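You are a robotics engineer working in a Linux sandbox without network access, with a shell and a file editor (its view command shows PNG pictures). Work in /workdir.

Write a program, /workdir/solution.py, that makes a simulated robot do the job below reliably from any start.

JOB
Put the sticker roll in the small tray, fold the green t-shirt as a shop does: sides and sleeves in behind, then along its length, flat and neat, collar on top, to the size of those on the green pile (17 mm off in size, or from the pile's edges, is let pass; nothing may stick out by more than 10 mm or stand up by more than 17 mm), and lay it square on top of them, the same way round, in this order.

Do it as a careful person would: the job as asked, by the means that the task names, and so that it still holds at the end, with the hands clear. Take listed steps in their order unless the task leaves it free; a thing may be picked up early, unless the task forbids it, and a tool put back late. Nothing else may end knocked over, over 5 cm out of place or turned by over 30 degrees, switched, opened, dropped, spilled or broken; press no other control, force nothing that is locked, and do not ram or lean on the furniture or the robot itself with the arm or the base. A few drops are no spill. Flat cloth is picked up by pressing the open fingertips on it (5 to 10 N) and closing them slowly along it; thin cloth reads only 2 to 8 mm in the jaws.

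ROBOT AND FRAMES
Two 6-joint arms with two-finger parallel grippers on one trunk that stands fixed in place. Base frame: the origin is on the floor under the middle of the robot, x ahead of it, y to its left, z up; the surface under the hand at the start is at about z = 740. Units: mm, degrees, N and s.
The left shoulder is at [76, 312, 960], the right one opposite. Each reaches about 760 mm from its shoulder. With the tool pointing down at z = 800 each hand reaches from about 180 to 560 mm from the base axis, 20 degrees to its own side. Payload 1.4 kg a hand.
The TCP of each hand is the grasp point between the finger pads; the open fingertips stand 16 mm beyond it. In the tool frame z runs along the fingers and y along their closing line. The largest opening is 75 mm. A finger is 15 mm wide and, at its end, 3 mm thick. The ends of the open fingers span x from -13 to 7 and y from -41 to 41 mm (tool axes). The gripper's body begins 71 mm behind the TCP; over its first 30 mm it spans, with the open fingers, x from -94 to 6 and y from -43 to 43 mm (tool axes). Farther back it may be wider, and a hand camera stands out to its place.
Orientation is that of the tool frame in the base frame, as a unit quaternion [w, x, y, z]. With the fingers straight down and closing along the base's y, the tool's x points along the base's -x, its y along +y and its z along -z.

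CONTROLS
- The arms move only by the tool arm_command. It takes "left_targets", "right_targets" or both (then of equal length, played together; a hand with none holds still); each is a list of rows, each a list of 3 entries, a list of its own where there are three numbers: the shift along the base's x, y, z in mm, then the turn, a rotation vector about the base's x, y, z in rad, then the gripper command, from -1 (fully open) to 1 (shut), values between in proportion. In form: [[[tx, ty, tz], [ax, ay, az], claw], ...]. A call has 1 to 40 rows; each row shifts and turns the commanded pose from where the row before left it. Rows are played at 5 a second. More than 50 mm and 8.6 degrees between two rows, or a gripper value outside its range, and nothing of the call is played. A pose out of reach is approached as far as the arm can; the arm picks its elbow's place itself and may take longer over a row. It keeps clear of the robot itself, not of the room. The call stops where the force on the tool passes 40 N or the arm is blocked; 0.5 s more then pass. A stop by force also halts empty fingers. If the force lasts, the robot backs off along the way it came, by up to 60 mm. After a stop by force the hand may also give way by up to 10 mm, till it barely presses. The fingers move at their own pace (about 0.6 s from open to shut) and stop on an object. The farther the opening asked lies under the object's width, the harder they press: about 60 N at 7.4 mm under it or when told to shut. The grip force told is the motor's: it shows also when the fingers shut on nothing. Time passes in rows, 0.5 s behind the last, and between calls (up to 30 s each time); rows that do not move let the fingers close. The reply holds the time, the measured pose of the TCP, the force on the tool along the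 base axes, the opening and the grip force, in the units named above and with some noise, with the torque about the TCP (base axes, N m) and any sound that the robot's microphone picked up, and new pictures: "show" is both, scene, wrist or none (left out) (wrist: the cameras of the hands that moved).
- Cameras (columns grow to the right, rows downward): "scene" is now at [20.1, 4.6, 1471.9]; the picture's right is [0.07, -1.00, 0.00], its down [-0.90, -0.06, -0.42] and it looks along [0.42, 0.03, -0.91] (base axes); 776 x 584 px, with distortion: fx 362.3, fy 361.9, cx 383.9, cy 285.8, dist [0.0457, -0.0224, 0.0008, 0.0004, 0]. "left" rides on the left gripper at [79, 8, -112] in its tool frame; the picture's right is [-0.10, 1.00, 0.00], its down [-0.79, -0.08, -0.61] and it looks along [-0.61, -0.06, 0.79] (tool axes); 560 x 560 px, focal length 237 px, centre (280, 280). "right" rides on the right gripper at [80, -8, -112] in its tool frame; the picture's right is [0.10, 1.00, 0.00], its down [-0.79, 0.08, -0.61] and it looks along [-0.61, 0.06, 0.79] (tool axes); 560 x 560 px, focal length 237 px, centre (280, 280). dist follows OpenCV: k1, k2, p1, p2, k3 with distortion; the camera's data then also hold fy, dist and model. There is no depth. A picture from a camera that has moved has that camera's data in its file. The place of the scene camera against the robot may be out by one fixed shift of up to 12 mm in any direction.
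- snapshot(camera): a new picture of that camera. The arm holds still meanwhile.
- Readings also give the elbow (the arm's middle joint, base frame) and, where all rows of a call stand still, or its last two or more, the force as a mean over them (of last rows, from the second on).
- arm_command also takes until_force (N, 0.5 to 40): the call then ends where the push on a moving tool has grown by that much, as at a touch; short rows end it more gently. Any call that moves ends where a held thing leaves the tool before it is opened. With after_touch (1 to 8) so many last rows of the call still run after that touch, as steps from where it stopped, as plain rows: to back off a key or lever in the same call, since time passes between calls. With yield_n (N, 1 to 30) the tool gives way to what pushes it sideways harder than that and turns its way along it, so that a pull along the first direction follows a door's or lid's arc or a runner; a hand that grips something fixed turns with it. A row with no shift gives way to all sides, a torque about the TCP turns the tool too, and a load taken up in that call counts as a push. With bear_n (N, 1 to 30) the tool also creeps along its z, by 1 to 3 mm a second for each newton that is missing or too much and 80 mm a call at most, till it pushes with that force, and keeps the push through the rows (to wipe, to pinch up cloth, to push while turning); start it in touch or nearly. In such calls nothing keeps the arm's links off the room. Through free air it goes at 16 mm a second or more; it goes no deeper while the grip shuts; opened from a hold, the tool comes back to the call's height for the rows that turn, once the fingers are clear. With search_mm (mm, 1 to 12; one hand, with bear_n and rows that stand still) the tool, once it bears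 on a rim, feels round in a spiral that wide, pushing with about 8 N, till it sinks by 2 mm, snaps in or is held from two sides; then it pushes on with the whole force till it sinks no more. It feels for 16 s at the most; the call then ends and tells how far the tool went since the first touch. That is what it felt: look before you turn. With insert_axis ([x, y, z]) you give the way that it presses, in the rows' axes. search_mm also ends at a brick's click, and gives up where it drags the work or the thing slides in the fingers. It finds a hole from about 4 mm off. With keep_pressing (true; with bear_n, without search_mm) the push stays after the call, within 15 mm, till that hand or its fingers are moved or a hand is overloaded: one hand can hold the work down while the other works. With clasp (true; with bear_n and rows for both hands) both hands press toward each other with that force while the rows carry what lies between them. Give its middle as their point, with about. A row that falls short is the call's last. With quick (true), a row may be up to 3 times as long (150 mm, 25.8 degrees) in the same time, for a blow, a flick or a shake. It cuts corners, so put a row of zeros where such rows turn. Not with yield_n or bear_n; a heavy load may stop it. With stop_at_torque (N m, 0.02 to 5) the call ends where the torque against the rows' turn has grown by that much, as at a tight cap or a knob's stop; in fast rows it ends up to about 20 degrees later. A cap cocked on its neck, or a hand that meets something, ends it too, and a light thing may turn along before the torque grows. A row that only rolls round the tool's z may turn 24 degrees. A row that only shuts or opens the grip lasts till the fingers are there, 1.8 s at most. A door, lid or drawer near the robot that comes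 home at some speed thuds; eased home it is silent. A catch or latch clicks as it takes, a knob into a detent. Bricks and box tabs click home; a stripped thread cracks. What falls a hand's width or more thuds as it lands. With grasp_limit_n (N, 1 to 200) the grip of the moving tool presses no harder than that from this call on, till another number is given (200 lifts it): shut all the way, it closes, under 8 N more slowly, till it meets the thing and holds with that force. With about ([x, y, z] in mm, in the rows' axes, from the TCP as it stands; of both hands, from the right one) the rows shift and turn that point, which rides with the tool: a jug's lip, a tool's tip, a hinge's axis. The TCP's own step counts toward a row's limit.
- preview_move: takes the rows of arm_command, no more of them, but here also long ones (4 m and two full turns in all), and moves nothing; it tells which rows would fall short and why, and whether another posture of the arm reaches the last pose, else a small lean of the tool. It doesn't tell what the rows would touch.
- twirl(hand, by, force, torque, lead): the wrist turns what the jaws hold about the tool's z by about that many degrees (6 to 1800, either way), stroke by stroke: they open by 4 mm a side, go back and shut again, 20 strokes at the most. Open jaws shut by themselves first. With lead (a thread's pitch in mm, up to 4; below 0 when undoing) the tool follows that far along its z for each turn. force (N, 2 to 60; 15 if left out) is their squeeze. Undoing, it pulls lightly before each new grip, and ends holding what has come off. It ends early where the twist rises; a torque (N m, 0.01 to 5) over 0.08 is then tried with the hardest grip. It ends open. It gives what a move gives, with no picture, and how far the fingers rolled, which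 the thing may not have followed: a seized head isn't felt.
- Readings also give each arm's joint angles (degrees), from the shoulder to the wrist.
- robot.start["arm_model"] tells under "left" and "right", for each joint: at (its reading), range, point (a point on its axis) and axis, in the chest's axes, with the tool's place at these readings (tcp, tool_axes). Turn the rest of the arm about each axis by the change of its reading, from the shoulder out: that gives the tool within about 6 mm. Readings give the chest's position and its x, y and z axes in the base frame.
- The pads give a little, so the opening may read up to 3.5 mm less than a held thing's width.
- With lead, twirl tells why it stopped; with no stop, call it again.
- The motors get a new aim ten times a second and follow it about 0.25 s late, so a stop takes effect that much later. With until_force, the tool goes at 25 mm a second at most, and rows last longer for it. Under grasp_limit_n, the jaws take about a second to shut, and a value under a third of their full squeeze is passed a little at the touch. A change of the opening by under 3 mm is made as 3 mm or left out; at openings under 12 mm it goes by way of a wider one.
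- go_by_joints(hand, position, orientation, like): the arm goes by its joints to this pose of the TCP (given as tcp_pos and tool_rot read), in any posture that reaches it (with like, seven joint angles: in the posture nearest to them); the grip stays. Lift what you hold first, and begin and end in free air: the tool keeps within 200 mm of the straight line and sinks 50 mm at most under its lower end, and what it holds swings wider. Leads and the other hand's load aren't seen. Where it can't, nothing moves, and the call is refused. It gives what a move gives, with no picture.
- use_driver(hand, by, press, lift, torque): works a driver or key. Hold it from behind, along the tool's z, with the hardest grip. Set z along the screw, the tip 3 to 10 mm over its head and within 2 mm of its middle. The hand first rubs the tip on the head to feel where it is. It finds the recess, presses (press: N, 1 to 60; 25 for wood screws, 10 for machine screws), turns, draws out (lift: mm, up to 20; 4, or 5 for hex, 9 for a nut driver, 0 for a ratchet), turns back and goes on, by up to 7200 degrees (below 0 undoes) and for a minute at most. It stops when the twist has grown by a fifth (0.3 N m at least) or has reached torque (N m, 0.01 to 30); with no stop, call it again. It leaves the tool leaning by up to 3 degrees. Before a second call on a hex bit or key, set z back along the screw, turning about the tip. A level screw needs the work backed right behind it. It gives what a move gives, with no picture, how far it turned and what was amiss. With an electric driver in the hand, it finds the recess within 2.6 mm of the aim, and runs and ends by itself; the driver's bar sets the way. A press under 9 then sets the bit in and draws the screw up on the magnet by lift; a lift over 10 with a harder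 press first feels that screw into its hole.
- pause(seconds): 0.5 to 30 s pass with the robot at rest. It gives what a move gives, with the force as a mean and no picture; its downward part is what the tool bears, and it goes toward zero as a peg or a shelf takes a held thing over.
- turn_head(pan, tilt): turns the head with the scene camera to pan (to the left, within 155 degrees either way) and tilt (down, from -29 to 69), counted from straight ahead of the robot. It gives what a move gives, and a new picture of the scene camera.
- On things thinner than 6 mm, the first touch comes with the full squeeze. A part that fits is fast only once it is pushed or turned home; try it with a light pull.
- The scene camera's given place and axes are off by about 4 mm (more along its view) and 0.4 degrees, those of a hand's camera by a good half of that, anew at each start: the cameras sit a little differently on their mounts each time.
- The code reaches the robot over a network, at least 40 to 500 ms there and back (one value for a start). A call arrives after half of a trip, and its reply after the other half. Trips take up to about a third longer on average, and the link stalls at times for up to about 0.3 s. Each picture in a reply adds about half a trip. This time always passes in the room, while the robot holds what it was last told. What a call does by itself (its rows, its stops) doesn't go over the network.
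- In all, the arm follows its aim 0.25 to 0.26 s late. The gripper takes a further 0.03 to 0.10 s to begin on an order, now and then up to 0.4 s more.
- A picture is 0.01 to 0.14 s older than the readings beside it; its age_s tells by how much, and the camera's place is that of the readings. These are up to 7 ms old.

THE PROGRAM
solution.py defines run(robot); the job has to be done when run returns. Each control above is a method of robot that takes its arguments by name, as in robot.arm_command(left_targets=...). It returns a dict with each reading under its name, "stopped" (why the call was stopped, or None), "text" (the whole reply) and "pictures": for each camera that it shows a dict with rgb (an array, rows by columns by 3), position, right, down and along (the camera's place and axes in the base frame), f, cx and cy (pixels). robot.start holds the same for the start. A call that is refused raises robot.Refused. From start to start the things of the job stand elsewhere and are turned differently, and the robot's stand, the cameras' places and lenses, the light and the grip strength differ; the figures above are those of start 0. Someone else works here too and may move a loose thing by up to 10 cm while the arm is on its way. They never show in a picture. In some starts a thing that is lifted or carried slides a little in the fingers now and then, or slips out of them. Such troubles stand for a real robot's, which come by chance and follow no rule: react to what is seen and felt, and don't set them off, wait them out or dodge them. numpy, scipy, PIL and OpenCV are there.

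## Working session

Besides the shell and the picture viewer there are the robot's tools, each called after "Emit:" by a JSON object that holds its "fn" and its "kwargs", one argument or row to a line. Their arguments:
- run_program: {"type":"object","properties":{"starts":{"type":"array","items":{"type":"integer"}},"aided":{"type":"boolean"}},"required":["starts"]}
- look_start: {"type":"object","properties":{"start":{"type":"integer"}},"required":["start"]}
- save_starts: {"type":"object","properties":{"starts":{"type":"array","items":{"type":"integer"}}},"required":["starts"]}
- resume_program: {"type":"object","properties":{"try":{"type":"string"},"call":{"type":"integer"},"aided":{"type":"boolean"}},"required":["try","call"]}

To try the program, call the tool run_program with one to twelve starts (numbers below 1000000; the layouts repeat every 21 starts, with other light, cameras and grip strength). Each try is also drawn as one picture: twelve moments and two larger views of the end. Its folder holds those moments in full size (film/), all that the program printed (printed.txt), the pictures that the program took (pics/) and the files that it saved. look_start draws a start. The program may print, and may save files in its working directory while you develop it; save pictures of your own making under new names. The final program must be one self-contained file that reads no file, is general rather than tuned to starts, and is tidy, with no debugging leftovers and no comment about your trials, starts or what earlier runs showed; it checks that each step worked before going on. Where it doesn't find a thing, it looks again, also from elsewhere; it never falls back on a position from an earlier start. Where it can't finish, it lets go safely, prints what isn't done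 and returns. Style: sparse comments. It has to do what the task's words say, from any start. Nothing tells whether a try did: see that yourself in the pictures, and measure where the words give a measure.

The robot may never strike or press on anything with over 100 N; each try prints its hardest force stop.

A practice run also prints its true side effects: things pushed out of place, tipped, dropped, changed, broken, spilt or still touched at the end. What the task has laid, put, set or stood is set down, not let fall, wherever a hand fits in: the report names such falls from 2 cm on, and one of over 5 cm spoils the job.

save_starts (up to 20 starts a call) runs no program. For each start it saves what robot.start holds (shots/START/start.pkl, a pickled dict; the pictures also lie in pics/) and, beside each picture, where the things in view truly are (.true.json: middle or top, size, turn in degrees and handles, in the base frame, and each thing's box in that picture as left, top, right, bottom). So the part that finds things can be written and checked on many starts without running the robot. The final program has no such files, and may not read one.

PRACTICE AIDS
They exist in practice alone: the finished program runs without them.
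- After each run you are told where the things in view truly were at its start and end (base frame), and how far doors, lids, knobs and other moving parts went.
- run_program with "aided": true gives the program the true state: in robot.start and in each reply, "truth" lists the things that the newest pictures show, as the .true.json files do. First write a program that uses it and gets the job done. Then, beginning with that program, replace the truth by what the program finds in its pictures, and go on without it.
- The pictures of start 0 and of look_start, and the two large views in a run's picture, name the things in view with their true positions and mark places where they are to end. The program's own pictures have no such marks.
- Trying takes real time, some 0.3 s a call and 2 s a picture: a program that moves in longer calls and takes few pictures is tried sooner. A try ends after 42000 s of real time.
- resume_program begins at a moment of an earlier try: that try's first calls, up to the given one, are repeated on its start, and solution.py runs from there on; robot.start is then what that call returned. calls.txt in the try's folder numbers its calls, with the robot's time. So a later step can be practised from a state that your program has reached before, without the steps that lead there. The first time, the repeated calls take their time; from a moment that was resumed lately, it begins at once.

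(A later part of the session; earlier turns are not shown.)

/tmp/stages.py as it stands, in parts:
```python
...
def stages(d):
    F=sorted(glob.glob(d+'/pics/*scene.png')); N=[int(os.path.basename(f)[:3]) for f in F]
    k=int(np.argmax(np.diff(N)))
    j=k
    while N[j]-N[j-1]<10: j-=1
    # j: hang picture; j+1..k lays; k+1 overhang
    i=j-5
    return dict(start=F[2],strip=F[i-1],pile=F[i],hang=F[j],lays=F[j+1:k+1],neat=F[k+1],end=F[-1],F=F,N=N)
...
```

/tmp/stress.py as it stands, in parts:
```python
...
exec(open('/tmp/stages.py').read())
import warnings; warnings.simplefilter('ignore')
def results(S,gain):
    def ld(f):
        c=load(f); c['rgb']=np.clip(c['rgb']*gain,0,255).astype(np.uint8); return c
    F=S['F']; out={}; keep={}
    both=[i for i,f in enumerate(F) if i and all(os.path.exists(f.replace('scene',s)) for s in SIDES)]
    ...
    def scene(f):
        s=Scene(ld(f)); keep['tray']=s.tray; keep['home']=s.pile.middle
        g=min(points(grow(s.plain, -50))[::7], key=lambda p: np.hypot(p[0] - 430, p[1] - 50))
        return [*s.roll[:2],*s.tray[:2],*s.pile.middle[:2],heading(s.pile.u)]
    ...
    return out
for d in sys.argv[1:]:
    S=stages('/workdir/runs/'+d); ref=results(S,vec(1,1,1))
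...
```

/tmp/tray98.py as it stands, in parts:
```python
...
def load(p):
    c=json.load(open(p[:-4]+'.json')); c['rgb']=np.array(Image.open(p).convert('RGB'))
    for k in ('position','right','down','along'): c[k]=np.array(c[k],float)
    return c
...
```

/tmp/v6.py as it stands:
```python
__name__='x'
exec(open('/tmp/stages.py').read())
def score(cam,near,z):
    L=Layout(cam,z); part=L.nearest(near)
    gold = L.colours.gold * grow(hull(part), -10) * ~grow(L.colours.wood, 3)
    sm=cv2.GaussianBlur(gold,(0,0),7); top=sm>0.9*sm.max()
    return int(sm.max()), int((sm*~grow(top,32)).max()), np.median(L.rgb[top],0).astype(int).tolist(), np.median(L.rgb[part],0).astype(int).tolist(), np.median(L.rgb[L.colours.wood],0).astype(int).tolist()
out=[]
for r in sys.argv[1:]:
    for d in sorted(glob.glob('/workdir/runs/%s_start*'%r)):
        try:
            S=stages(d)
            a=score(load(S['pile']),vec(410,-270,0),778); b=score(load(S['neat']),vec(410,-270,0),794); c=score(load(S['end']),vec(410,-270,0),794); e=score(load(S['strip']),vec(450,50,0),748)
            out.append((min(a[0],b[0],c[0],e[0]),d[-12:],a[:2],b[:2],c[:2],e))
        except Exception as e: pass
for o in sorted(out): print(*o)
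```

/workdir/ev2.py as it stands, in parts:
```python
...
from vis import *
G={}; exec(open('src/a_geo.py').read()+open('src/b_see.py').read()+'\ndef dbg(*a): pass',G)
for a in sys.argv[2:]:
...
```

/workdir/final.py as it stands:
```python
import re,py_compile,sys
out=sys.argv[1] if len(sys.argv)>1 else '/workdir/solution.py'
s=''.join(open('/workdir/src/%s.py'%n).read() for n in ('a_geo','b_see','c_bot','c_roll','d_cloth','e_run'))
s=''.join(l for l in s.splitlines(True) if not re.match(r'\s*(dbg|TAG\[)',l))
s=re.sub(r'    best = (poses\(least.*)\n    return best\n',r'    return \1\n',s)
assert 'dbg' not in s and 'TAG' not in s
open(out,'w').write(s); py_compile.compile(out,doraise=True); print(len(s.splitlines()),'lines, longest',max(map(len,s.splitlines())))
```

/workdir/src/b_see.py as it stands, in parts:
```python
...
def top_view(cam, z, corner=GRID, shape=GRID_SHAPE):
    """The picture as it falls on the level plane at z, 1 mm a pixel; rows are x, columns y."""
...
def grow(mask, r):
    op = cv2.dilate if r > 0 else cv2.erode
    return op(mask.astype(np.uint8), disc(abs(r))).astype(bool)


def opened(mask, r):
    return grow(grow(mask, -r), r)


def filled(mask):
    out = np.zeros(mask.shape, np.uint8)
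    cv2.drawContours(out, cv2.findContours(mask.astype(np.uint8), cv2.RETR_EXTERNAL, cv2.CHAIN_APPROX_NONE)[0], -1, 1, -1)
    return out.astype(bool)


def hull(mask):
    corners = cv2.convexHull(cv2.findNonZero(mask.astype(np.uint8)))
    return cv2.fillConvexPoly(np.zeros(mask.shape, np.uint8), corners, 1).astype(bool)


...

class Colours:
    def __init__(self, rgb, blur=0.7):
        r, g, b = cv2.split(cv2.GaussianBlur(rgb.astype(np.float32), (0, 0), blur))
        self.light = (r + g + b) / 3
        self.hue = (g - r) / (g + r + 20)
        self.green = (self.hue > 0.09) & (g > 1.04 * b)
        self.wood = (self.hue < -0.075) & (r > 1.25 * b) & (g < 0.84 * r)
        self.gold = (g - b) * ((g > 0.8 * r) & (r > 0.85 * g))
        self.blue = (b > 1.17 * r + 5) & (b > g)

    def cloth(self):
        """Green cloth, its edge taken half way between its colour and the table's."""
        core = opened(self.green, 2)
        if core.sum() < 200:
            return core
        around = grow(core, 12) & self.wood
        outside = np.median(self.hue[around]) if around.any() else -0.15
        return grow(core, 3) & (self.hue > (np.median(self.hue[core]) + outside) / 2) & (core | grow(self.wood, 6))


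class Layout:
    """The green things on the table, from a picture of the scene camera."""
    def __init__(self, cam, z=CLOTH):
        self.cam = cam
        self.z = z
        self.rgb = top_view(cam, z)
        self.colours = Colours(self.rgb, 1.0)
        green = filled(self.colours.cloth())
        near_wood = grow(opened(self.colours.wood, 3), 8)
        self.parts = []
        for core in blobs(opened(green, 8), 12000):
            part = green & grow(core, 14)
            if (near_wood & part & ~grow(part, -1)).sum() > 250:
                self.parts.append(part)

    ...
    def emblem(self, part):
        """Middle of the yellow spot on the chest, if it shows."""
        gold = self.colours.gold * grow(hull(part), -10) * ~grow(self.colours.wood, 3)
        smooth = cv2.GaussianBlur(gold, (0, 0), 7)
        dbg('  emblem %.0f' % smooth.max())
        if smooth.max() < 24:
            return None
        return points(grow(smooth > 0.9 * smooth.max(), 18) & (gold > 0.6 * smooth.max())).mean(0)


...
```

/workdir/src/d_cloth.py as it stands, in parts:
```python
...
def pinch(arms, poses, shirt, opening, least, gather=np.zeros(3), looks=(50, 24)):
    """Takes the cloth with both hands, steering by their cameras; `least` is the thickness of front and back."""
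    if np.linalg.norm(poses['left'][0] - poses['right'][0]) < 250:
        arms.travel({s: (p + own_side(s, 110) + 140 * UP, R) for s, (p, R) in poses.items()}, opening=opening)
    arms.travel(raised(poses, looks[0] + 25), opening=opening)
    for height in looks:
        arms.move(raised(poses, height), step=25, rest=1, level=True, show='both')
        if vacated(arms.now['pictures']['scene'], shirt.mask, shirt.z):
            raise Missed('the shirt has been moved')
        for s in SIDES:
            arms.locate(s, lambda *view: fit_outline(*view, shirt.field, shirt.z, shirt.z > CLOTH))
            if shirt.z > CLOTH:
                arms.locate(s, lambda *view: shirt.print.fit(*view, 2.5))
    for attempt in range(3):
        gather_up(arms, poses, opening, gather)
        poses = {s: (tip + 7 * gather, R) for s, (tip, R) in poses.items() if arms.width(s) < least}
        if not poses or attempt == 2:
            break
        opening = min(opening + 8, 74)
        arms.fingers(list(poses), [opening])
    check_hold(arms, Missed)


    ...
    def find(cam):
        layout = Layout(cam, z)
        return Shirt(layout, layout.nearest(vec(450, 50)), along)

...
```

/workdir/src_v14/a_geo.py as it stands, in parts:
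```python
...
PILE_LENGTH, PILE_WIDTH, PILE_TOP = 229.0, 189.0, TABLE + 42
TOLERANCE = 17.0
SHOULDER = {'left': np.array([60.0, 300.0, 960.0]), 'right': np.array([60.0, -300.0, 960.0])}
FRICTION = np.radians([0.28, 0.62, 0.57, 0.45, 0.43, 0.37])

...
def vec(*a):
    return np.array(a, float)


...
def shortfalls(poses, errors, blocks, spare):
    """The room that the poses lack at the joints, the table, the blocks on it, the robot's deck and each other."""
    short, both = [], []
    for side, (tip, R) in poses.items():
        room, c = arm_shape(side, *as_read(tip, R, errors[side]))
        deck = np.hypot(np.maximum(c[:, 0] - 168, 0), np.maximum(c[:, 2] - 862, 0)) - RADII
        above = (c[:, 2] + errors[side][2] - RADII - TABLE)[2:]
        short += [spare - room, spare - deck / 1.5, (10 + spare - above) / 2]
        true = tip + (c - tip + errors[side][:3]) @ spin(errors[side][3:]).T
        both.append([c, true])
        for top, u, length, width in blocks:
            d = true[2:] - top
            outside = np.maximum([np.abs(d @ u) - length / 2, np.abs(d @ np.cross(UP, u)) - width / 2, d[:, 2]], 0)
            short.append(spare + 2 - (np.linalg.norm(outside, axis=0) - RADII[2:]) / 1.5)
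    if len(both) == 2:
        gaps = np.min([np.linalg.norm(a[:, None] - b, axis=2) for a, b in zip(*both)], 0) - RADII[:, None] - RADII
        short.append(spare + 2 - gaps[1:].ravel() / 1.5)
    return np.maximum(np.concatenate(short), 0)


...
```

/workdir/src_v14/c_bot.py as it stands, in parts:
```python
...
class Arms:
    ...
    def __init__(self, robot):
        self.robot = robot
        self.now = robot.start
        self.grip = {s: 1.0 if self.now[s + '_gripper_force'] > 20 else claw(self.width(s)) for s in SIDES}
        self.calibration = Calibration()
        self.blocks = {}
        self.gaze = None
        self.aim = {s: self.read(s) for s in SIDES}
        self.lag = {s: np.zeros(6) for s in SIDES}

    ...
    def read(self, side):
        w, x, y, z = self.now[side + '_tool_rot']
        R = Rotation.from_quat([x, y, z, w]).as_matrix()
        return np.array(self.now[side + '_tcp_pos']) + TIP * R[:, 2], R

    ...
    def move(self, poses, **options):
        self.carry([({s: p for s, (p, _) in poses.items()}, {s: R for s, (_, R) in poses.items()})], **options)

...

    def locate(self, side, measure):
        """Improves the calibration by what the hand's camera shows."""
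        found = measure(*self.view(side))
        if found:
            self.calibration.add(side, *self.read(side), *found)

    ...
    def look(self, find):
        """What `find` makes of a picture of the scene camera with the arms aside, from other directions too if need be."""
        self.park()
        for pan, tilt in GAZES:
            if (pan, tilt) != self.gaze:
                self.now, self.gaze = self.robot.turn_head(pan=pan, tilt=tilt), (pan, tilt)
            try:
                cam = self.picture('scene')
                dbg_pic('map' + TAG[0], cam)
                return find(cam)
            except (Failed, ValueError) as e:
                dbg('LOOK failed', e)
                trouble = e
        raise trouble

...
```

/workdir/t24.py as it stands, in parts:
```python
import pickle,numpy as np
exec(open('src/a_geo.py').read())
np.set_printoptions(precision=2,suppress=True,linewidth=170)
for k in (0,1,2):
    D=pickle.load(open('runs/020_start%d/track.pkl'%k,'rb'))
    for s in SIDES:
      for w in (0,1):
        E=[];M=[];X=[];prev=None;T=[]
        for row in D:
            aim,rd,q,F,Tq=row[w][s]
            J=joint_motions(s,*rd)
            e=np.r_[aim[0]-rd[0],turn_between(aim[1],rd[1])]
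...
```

View /tmp/a.png

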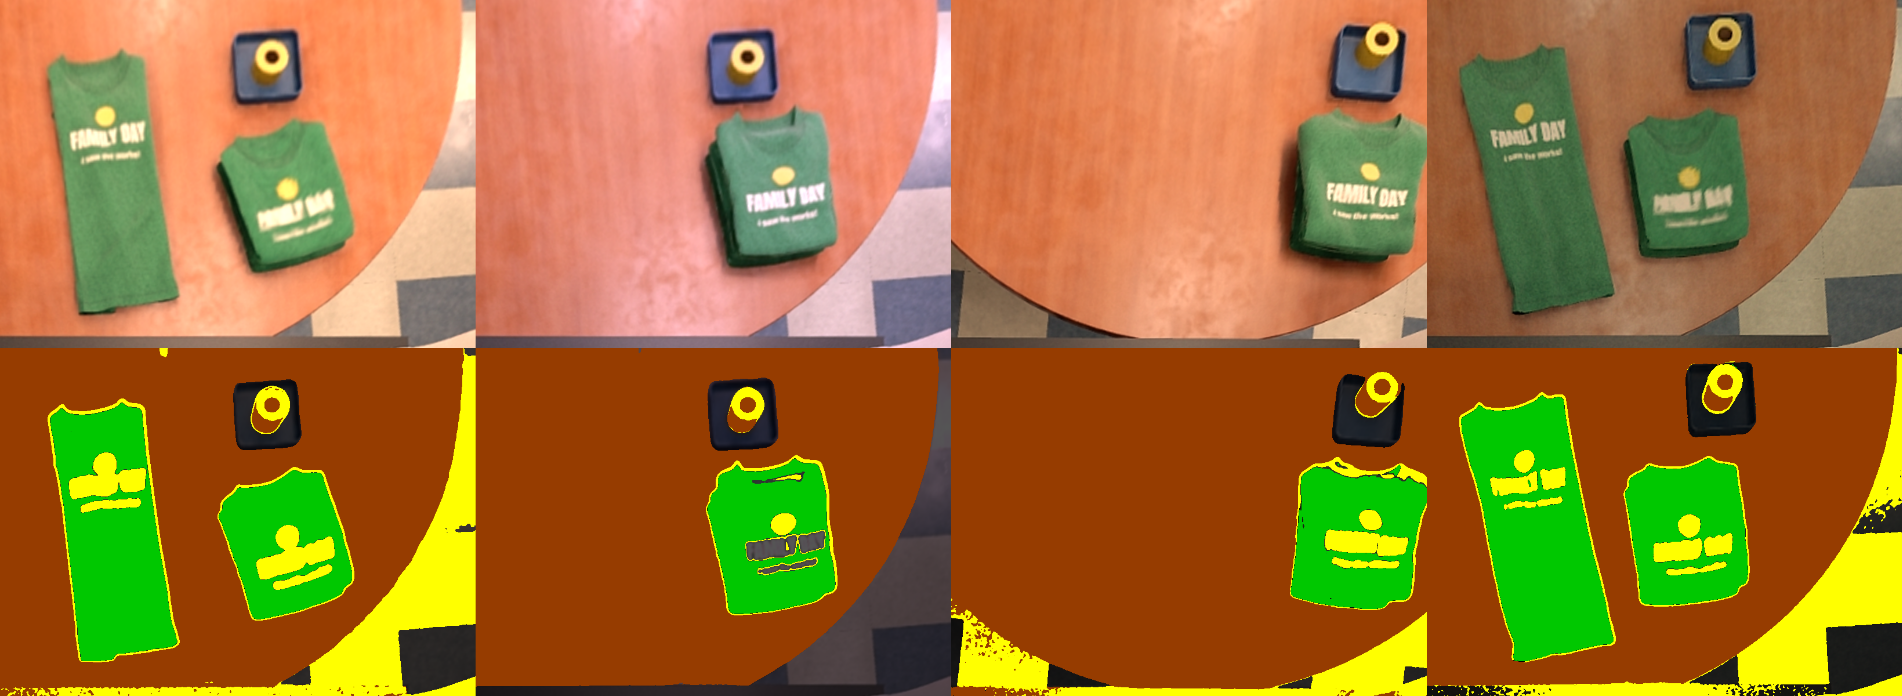

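```bash
cd /workdir; python3 - <<'E'
p='src/b_see.py'; s=open(p).read()
s=s.replace('''class Colours:
''','''def colour_cast(cam):
    """The scene camera's tint, told by the robot's grey deck."""
    deck = np.median(top_view(cam, DECK_TOP, vec(DECK_FRONT - 70, -160), (55, 320)).mean(0), 0) / DECK_TINT
    return np.clip(deck / deck[1], 0.8, 1.25)


def without_cast(cam, cast):
    """Takes the tint out of the picture; what is overexposed stays white."""
    rgb = cam['rgb'] / 255
    return dict(cam, rgb=np.uint8(np.clip(255 * (rgb + (rgb - rgb ** 9) * (1 / cast - 1)) + 0.5, 0, 255)))


class Colours:
''')
s=s.replace('''        green = filled(self.colours.cloth())
''','''        cloth, light = self.colours.cloth(), self.colours.light
        ink = grow(grow(cloth, 22), -22) & ~grow(self.colours.wood, 2) & (light > 1.25 * (light * cloth).sum() / (cloth.sum() + 1))
        green = filled(cloth | grow(opened(ink, 2), 3))
''')
open(p,'w').write(s)
p='src/a_geo.py'; s=open(p).read()
s=s.replace("TOLERANCE = 17.0\n","TOLERANCE = 17.0\nDECK_FRONT, DECK_TOP, DECK_TINT = 168.0, 862.0, (1.04, 1.0, 0.975)\n")
s=s.replace("np.maximum(c[:, 0] - 168, 0), np.maximum(c[:, 2] - 862, 0)","np.maximum(c[:, 0] - DECK_FRONT, 0), np.maximum(c[:, 2] - DECK_TOP, 0)")
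open(p,'w').write(s)
p='src/c_bot.py'; s=open(p).read()
s=s.replace("        self.gaze = None\n","        self.gaze = None\n        self.cast = np.ones(3)\n")
s=s.replace('''    def locate(self, side, measure):''','''    def scene(self):
        """The scene camera's picture of the last move."""
        return without_cast(self.now['pictures']['scene'], self.cast)

    def locate(self, side, measure):''')
s=s.replace('''                return find(cam)
''','''                self.cast = colour_cast(cam)
                return find(without_cast(cam, self.cast))
''')
open(p,'w').write(s)
p='src/d_cloth.py'; s=open(p).read()
s=s.replace("arms.now['pictures']['scene']","arms.scene()")
open(p,'w').write(s)
E
grep -n "pictures" src/[a-e]_*.py
cat > /tmp/v9.py <<'E'
__name__='x'
exec(open('/tmp/stages.py').read())
import time
A=[]
for r in sys.argv[1:]:
    for d in sorted(glob.glob('/workdir/runs/%s_start*'%r)):
        try: S=stages(d)
        except Exception: continue
        cs=np.array([colour_cast(load(S[k])) for k in ('start','strip','neat')])
        c=load(S['strip']); b=without_cast(c,cs[1]); row=[*cs[1][::2],np.ptp(cs,axis=0).max()]
        for x in (c,b):
            C=Colours(x['rgb']); m=opened(C.green,3); g=x['rgb'][m].mean(0); w=x['rgb'][opened(C.wood,3)&grow(m,70)].mean(0); row+=[g[0]/g[1],g[2]/g[1],w[0]/w[1],w[2]/w[1]]
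        A.append(row)
A=np.array(A); np.set_printoptions(linewidth=200,suppress=True); print(np.percentile(A,[0,10,50,90,100],axis=0).round(3)); print(A.std(0).round(3))
t=time.time(); Layout(b); print(time.time()-t); t=time.time(); without_cast(c,cs[1]); print(time.time()-t)
E
python3 /tmp/v9.py 045 046 054 055 056
```

```text
src/c_bot.py:55:        return self.now['pictures'].get(side) or self.picture(side), tip, self.calibration.error(side, tip, R, True)
src/c_bot.py:172:        return self.robot.snapshot(camera=camera)['pictures'][camera]
src/c_bot.py:176:        return without_cast(self.now['pictures']['scene'], self.cast)
[[0.913 0.926 0.001 0.544 0.667 1.377 0.66  0.574 0.702 1.398 0.675]
 [0.95  0.948 0.002 0.565 0.684 1.404 0.681 0.58  0.709 1.416 0.704]
 [1.002 1.003 0.004 0.588 0.72  1.435 0.72  0.588 0.717 1.434 0.719]
 [1.046 1.056 0.006 0.616 0.76  1.476 0.755 0.607 0.73  1.454 0.733]
 [1.1   1.106 0.008 0.645 0.801 1.525 0.775 0.617 0.741 1.48  0.742]]
[0.039 0.04  0.002 0.022 0.029 0.029 0.027 0.011 0.009 0.016 0.012]
0.14795160293579102
0.008177995681762695
```

```bash
cd /workdir; sed -i 's|return np.clip(deck / deck\[1\], 0.8, 1.25)|return np.clip((deck + 1) / (deck[1] + 1), 0.8, 1.25)|' src/b_see.py
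python3 - <<'E'
s=open('/tmp/stress.py').read()
s=s.replace("""    def ld(f):
        c=load(f); c['rgb']=np.clip(c['rgb']*gain,0,255).astype(np.uint8); return c
""","""    def raw(f):
        c=load(f); c['rgb']=np.clip(c['rgb']*gain,0,255).astype(np.uint8); return c
    cast=colour_cast(raw(S['strip']))
    def ld(f): return raw(f) if OLD else without_cast(raw(f),cast)
""").replace("import warnings","OLD=False\nimport warnings")
open('/tmp/stress.py','w').write(s)
r=s[:s.index("for d in sys.argv[1:]")]+"""
import pickle
OLD=sys.argv[1]=='old'
if OLD: exec(open('/workdir/src_v14/b_see.py').read())
R={}
for r in sys.argv[2:]:
    for d in sorted(glob.glob('/workdir/runs/%s_start*'%r)):
        try: R[d[-12:]]=results(stages(d),vec(1,1,1))
        except Exception as e: print(d,repr(e))
pickle.dump(R,open('/tmp/reg_%s.pkl'%sys.argv[1],'wb'))
"""
open('/tmp/regr.py','w').write(r)
E
(python3 /tmp/stress.py 056_start160 055_start147 056_start161 > /tmp/o1.txt 2>&1 &  python3 /tmp/stress.py 055_start142 056_start159 055_start139; wait; cat /tmp/o1.txt) | grep -v " ok$"
python3 /tmp/regr.py old 045 046 054 055 056 & python3 /tmp/regr.py new 045 046 054 055 056; wait
cat > /tmp/cmpreg.py <<'E'
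import pickle,numpy as np
A,B=[pickle.load(open('/tmp/reg_%s.pkl'%k,'rb')) for k in ('old','new')]
D={}
for d in A:
    for k in A[d]:
        a,b=A[d][k],B[d][k]
        if isinstance(a,str) or isinstance(b,str): print(d,k,a if isinstance(a,str) else 'ok','->',b if isinstance(b,str) else 'ok')
        else:
            D.setdefault(k,[]).append(b-a)
            if np.abs(a-b).max()>3: print(d,k,a.round().astype(int).tolist(),(b-a).round().astype(int).tolist())
for k in D: print(k,np.mean(D[k],0).round(1))
E
python3 /tmp/cmpreg.py
```

```text
056_start159 purple lay: Failed("the shirt's print does not show on the pile")
055_start139 bright open: Failed("the shirt's print does not show"); vac: KeyError('open'); lay: KeyError('open'); over: Failed('the print on the pile does not show'); end: Failed('the print on the pile does not show')
055_start139 brightcool open: Failed("the shirt's print does not show"); one: Failed("the shirt's print does not show"); vac: KeyError('open'); lay: KeyError('open'); over: Failed('the print on the pile does not show'); end: Failed('the print on the pile does not show')
056_start160 bright end: Failed('the print on the pile does not show')
056_start160 brightcool end: Failed('the print on the pile does not show')
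055_start147 bright open: Failed("the shirt's print does not show"); vac: KeyError('open'); lay: KeyError('open')
055_start147 brightcool open: Failed("the shirt's print does not show"); strip: [0, 0, 0, 0, 0, 0, 0, -5, 0, 0]; vac: KeyError('open'); lay: KeyError('open')
055_start147 warm lay: Failed("the shirt's print does not show on the pile")
055_start147 purple lay: Failed("the shirt's print does not show on the pile"); end: Failed('the print on the pile does not show')
056_start161 purple lay: [0, 1, 4]
/workdir/runs/046_start108 IndexError('list index out of range')
/workdir/runs/046_start108 IndexError('list index out of range')
045_start100 over [-5, 4, -8, -5] [0, 0, 3, 0]
045_start102 over [-2, 2, 3, -5] [1, 4, 3, 0]
045_start103 over [-3, -7, -8, 12] [0, 4, 3, 0]
045_start105 over [-11, -3, -8, -5] [0, 0, 3, 0]
045_start114 over [6, 0, 1, -3] [2, 0, 3, 0]
/045_start95 over [2, -9, -2, 7] [0, 1, 3, 0]
/045_start96 over [-13, -1, 7, 14] [0, 3, 3, 0]
046_start106 over [-4, -4, -7, 3] [0, 3, 3, 0]
046_start107 over [3, -3, 2, -6] [0, 3, 3, 0]
046_start109 scene2 IndexError('list index out of range') -> IndexError('list index out of range')
046_start109 scene3 IndexError('list index out of range') -> IndexError('list index out of range')
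046_start109 open IndexError('list index out of range') -> IndexError('list index out of range')
046_start109 one IndexError('list index out of range') -> IndexError('list index out of range')
046_start109 pile Failed('the outline of the pile does not show') -> Failed('the outline of the pile does not show')
046_start109 vac IndexError('list index out of range') -> IndexError('list index out of range')
046_start109 lay IndexError('list index out of range') -> IndexError('list index out of range')
046_start109 over KeyError('pile') -> KeyError('pile')
046_start109 end Failed('the outline of the pile does not show') -> Failed('the outline of the pile does not show')
046_start110 over [-1, -7, -13, -2] [0, 4, 1, 0]
046_start111 over [-2, -4, -3, 6] [0, 0, 3, 0]
046_start113 over [2, 6, -5, 0] [0, 0, 4, 5]
046_start115 over [2, -1, 6, -11] [0, 3, 3, 0]
046_start117 over [-1, -5, -9, -2] [0, 3, 3, 0]
046_start126 over [4, -6, 1, -9] [0, 0, 3, 0]
054_start127 over [1, -3, -8, 0] [0, 0, 3, 0]
054_start128 over [-5, -11, -9, 11] [0, 3, 3, 1]
054_start129 over [-7, -4, -1, 2] [-1, 3, 3, 0]
054_start130 over [-4, 3, 1, -7] [0, 0, 3, 0]
054_start131 over [-6, 1, -4, 9] [0, 4, 3, 0]
054_start132 over [2, -2, -3, 7] [0, 0, 3, 0]
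054_start133 over [-7, -2, -6, -3] [0, 0, 3, 0]
054_start134 over [-5, 4, 5, -5] [0, 0, 3, 0]
054_start135 over [1, -5, -14, 8] [1, 0, 3, 0]
054_start136 over [1, -3, -1, 3] [0, 0, 3, 0]
054_start138 over [-9, -9, -4, 5] [0, 1, 3, 0]
055_start140 over [-1, -8, -4, 1] [0, 0, 3, 0]
055_start142 over [-3, 6, -10, -9] [0, 4, 3, 0]
055_start144 over [-1, 3, -5, 7] [0, 0, 3, 0]
055_start144 end [433, -311, 6, 651, -325] [1, -3, 1, 0, 0]
055_start145 over [10, 4, -8, 17] [0, 4, 3, 0]
055_start145 end Failed('the print on a shirt does not show') -> Failed('the outline of the pile does not show')
055_start146 over [1, -8, -9, 5] [0, 3, 3, 0]
055_start148 over [1, -5, -4, -4] [0, 0, 3, 0]
055_start149 over [-2, -4, -14, 4] [0, 3, 3, 0]
055_start150 over [3, -3, 10, 3] [0, 3, 3, 0]
056_start151 over [4, -6, -7, -1] [0, 0, 3, 0]
056_start153 over [-1, -5, -3, 5] [0, 0, 3, 0]
056_start154 over [-1, -3, -3, 9] [0, 0, 3, 0]
056_start156 end Failed('the print on the pile does not show') -> ok
056_start157 over [-2, 5, 11, -3] [1, 0, 3, 1]
056_start158 over [1, -2, 3, 7] [0, 0, 3, 0]
056_start159 over [1, 1, 11, -4] [0, 0, 3, 0]
056_start160 over [5, 1, 2, 12] [0, 0, 3, 0]
056_start161 over [-2, -10, 0, 8] [0, 0, 3, 0]
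scene [-0. -0. -0.  0.  0. -0. -0.]
scene2 [ 0.   0.   0.   0.  -0.  -0.   0.1]
scene3 [ 0.  0. -0.  0.  0. -0.  0.]
open [-0.  0.  0.  0. -0.  0. -0. -0. -0.  0.]
one [ 0.  -0.   0.   0.  -0.  -0.  -0.   0.1  0.  -0. ]
strip [-0. -0. -0.  0.  0.  0.  0.  0.  0.  0.]
pile [-0. -0. -0.]
vac [0. 0. 0. 0.]
lay [-0.  0.  1.]
over [0.1 1.1 2.7 0.1]
end [ 0.6 -1.1  0.  -0.  -0. ]
```

```bash
cd /workdir; python3 - <<'E'
p='src/b_see.py'; s=open(p).read()
a=s.index("        ink = grow(grow(cloth, 22)"); b=s.index("        near_wood =")
s=s[:a]+'''        ink = (light > 1.25 * light[cloth].sum() / (cloth.sum() + 1)) & ~cloth & ~grow(self.colours.wood, 2)
        green = filled(cloth | (grow(opened(ink, 2), 3) & grow(grow(cloth, 22), -22)))
'''+s[b:]
s=s.replace("gold = self.colours.gold * grow(hull(part), -10) * ~grow(self.colours.wood, 3)","gold = self.colours.gold * grow(grow(part, 22), -32) * ~grow(self.colours.hue < -0.125, 4)")
s=s.replace("((g > 0.8 * r) & (r > 0.85 * g))","((g > 0.76 * r) & (r > 0.85 * g))")
open(p,'w').write(s)
E
(python3 /tmp/stress.py 055_start147 056_start161 > /tmp/o1.txt 2>&1 &  python3 /tmp/stress.py 055_start142 056_start159; wait; cat /tmp/o1.txt) | grep -v " ok$"
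sed -i 's/L=Layout(cam,z); part=L.nearest(near)/L=Layout(without_cast(cam,colour_cast(cam)),z); part=L.nearest(near)/; s/gold = L.colours.gold .*/gold = L.colours.gold * grow(grow(part, 22), -32) * ~grow(L.colours.hue < -0.125, 4)/; s/(0,0),7)/(0,0),9)/; s/a=score(load(S\[.pile.\]),vec(410,-270,0),778)/a=score(load(S["lays"][0]),vec(410,-270,0),802)/' /tmp/v6.py
python3 /tmp/regr.py new 045 046 054 055 056 & python3 /tmp/v6.py 045 046 054 055 056 2>/dev/null | cut -c1-62 | head -24; wait; python3 /tmp/cmpreg.py | grep -v start109
```

```text
055_start147 bright open: Failed("the shirt's print does not show"); vac: KeyError('open'); lay: KeyError('open')
055_start147 brightcool open: Failed("the shirt's print does not show"); strip: [0, 0, 0, 0, 0, 0, 0, -5, 0, 0]; vac: KeyError('open'); lay: KeyError('open')
055_start147 warm lay: Failed("the shirt's print does not show on the pile")
30 046_start111 (51, 4) (41, 6) (30, 6) (34, 7, [255, 255, 219
30 056_start156 (75, 11) (44, 6) (30, 6) (59, 7, [255, 255, 18
31 /045_start95 (62, 3) (34, 6) (31, 6) (43, 7, [254, 254, 200
33 054_start135 (66, 5) (34, 10) (33, 9) (41, 12, [255, 254, 2
37 054_start127 (59, 6) (38, 7) (37, 8) (68, 9, [255, 255, 168
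37 054_start128 (57, 7) (41, 7) (37, 7) (54, 8, [254, 255, 189
41 046_start119 (57, 3) (50, 8) (51, 8) (41, 8, [240, 241, 194
42 056_start159 (42, 10) (80, 10) (80, 9) (90, 10, [251, 235, 
44 /045_start99 (62, 11) (55, 11) (59, 12) (44, 12, [254, 252,
46 054_start136 (46, 14) (72, 11) (71, 11) (55, 13, [255, 255,
47 045_start103 (57, 6) (48, 7) (47, 8) (60, 9, [255, 255, 182
48 045_start114 (91, 5) (61, 7) (48, 7) (67, 7, [255, 255, 172
50 055_start139 (62, 9) (50, 9) (50, 11) (62, 12, [227, 221, 1
52 045_start102 (52, 8) (61, 11) (59, 9) (65, 11, [247, 231, 1
53 055_start141 (76, 6) (63, 8) (67, 8) (53, 9, [255, 254, 197
55 054_start132 (95, 9) (58, 9) (55, 10) (56, 11, [254, 254, 1
56 054_start137 (72, 7) (61, 11) (56, 11) (73, 12, [255, 223, 
56 056_start152 (73, 8) (59, 11) (56, 11) (59, 12, [242, 241, 
58 055_start146 (94, 12) (64, 8) (58, 8) (82, 10, [254, 254, 1
59 055_start150 (68, 10) (59, 18) (59, 18) (61, 17, [252, 254,
59 056_start157 (85, 5) (70, 7) (70, 7) (59, 7, [254, 254, 169
59 056_start160 (67, 8) (62, 12) (59, 12) (66, 12, [219, 202, 
61 045_start104 (78, 3) (68, 10) (61, 10) (63, 10, [254, 245, 
61 056_start161 (74, 10) (65, 14) (61, 14) (86, 15, [248, 213,
/workdir/runs/046_start108 IndexError('list index out of range')
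046_start113 over [2, 6, -5, 0] [0, 0, 0, 5]
055_start145 over [10, 4, -8, 17] [0, 4, 0, 0]
055_start145 end Failed('the print on a shirt does not show') -> Failed('the outline of the pile does not show')
056_start156 end Failed('the print on the pile does not show') -> ok
scene [-0.  -0.  -0.   0.   0.  -0.  -0.1]
scene2 [0. 0. 0. 0. 0. 0. 0.]
scene3 [ 0.  0. -0.  0.  0.  0. -0.]
open [-0.  0.  0.  0. -0. -0. -0. -0. -0.  0.]
one [ 0.  -0.   0.   0.  -0.  -0.  -0.   0.1  0.  -0. ]
strip [-0. -0.  0.  0.  0.  0.  0.  0.  0.  0.]
pile [-0. -0. -0.]
vac [0. 0. 0. 0.]
lay [-0.   0.   0.3]
over [-0.   0.1 -0.   0.1]
end [ 0.  -0.1  0.1 -0.  -0. ]
```

```bash
cd /workdir && python3 final.py && awk '{ if (length($0)>m) m=length($0) } END {print m, NR}' solution.py && python3 -m py_compile solution.py && cp solution.py /tmp/solution_v15.py && cp -r src src_v15; diff /tmp/solution_v14.py solution.py
```

```text
1430 lines, longest 130
130 1430
17a18
> DECK_FRONT, DECK_TOP, DECK_TINT = 168.0, 862.0, (1.04, 1.0, 0.975)
159c160
<         deck = np.hypot(np.maximum(c[:, 0] - 168, 0), np.maximum(c[:, 2] - 862, 0)) - RADII
---
>         deck = np.hypot(np.maximum(c[:, 0] - DECK_FRONT, 0), np.maximum(c[:, 2] - DECK_TOP, 0)) - RADII
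276a278,289
> def colour_cast(cam):
>     """The scene camera's tint, told by the robot's grey deck."""
>     deck = np.median(top_view(cam, DECK_TOP, vec(DECK_FRONT - 70, -160), (55, 320)).mean(0), 0) / DECK_TINT
>     return np.clip((deck + 1) / (deck[1] + 1), 0.8, 1.25)
> 
> 
> def without_cast(cam, cast):
>     """Takes the tint out of the picture; what is overexposed stays white."""
>     rgb = cam['rgb'] / 255
>     return dict(cam, rgb=np.uint8(np.clip(255 * (rgb + (rgb - rgb ** 9) * (1 / cast - 1)) + 0.5, 0, 255)))
> 
> 
284c297
<         self.gold = (g - b) * ((g > 0.8 * r) & (r > 0.85 * g))
---
>         self.gold = (g - b) * ((g > 0.76 * r) & (r > 0.85 * g))
305c318,320
<         green = filled(self.colours.cloth())
---
>         cloth, light = self.colours.cloth(), self.colours.light
>         ink = (light > 1.25 * light[cloth].sum() / (cloth.sum() + 1)) & ~cloth & ~grow(self.colours.wood, 2)
>         green = filled(cloth | (grow(opened(ink, 2), 3) & grow(grow(cloth, 22), -22)))
325c340
<         gold = self.colours.gold * grow(hull(part), -10) * ~grow(self.colours.wood, 3)
---
>         gold = self.colours.gold * grow(grow(part, 22), -32) * ~grow(self.colours.hue < -0.125, 4)
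633a649
>         self.cast = np.ones(3)
766a783,786
>     def scene(self):
>         """The scene camera's picture of the last move."""
>         return without_cast(self.now['pictures']['scene'], self.cast)
> 
800c820,821
<                 return find(cam)
---
>                 self.cast = colour_cast(cam)
>                 return find(without_cast(cam, self.cast))
995c1016
< FIRST_FOLD, SECOND_FOLD = (94, 99), (175, 196)
---
> FIRST_FOLD, SECOND_FOLD = (94, 96), (176, 191)
1036c1057
<         if vacated(arms.now['pictures']['scene'], shirt.mask, shirt.z):
---
>         if vacated(arms.scene(), shirt.mask, shirt.z):
1127c1148
< LAST_FOLD, TUFT, APART, SKEW = 235, 77, 46, 6.5
---
> LAST_FOLD, TUFT, APART, SKEW = 237, 77, 46, 6.5
1148c1169
<     if vacated(arms.now['pictures']['scene'], pile.mask, pile.middle[2]):
---
>     if vacated(arms.scene(), pile.mask, pile.middle[2]):
1215c1236
<     return at(pile.middle - pile.u * (116 - TUFT), PILE_TOP + 18)
---
>     return at(pile.middle - pile.u * (118 - TUFT), PILE_TOP + 18)
1225c1246
<         if not vacated(arms.now['pictures']['scene'], pile.mask, pile.middle[2]):
---
>         if not vacated(arms.scene(), pile.mask, pile.middle[2]):
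1238,1239c1259,1260
<     if vacated(arms.now['pictures']['scene'], pile.mask, pile.middle[2]):
<         pile = Stack(arms.now['pictures']['scene'], pile.middle)
---
>     if vacated(arms.scene(), pile.mask, pile.middle[2]):
>         pile = Stack(arms.scene(), pile.middle)
1253c1274
<         cam = arms.now['pictures']['scene']
---
>         cam = arms.scene()
```

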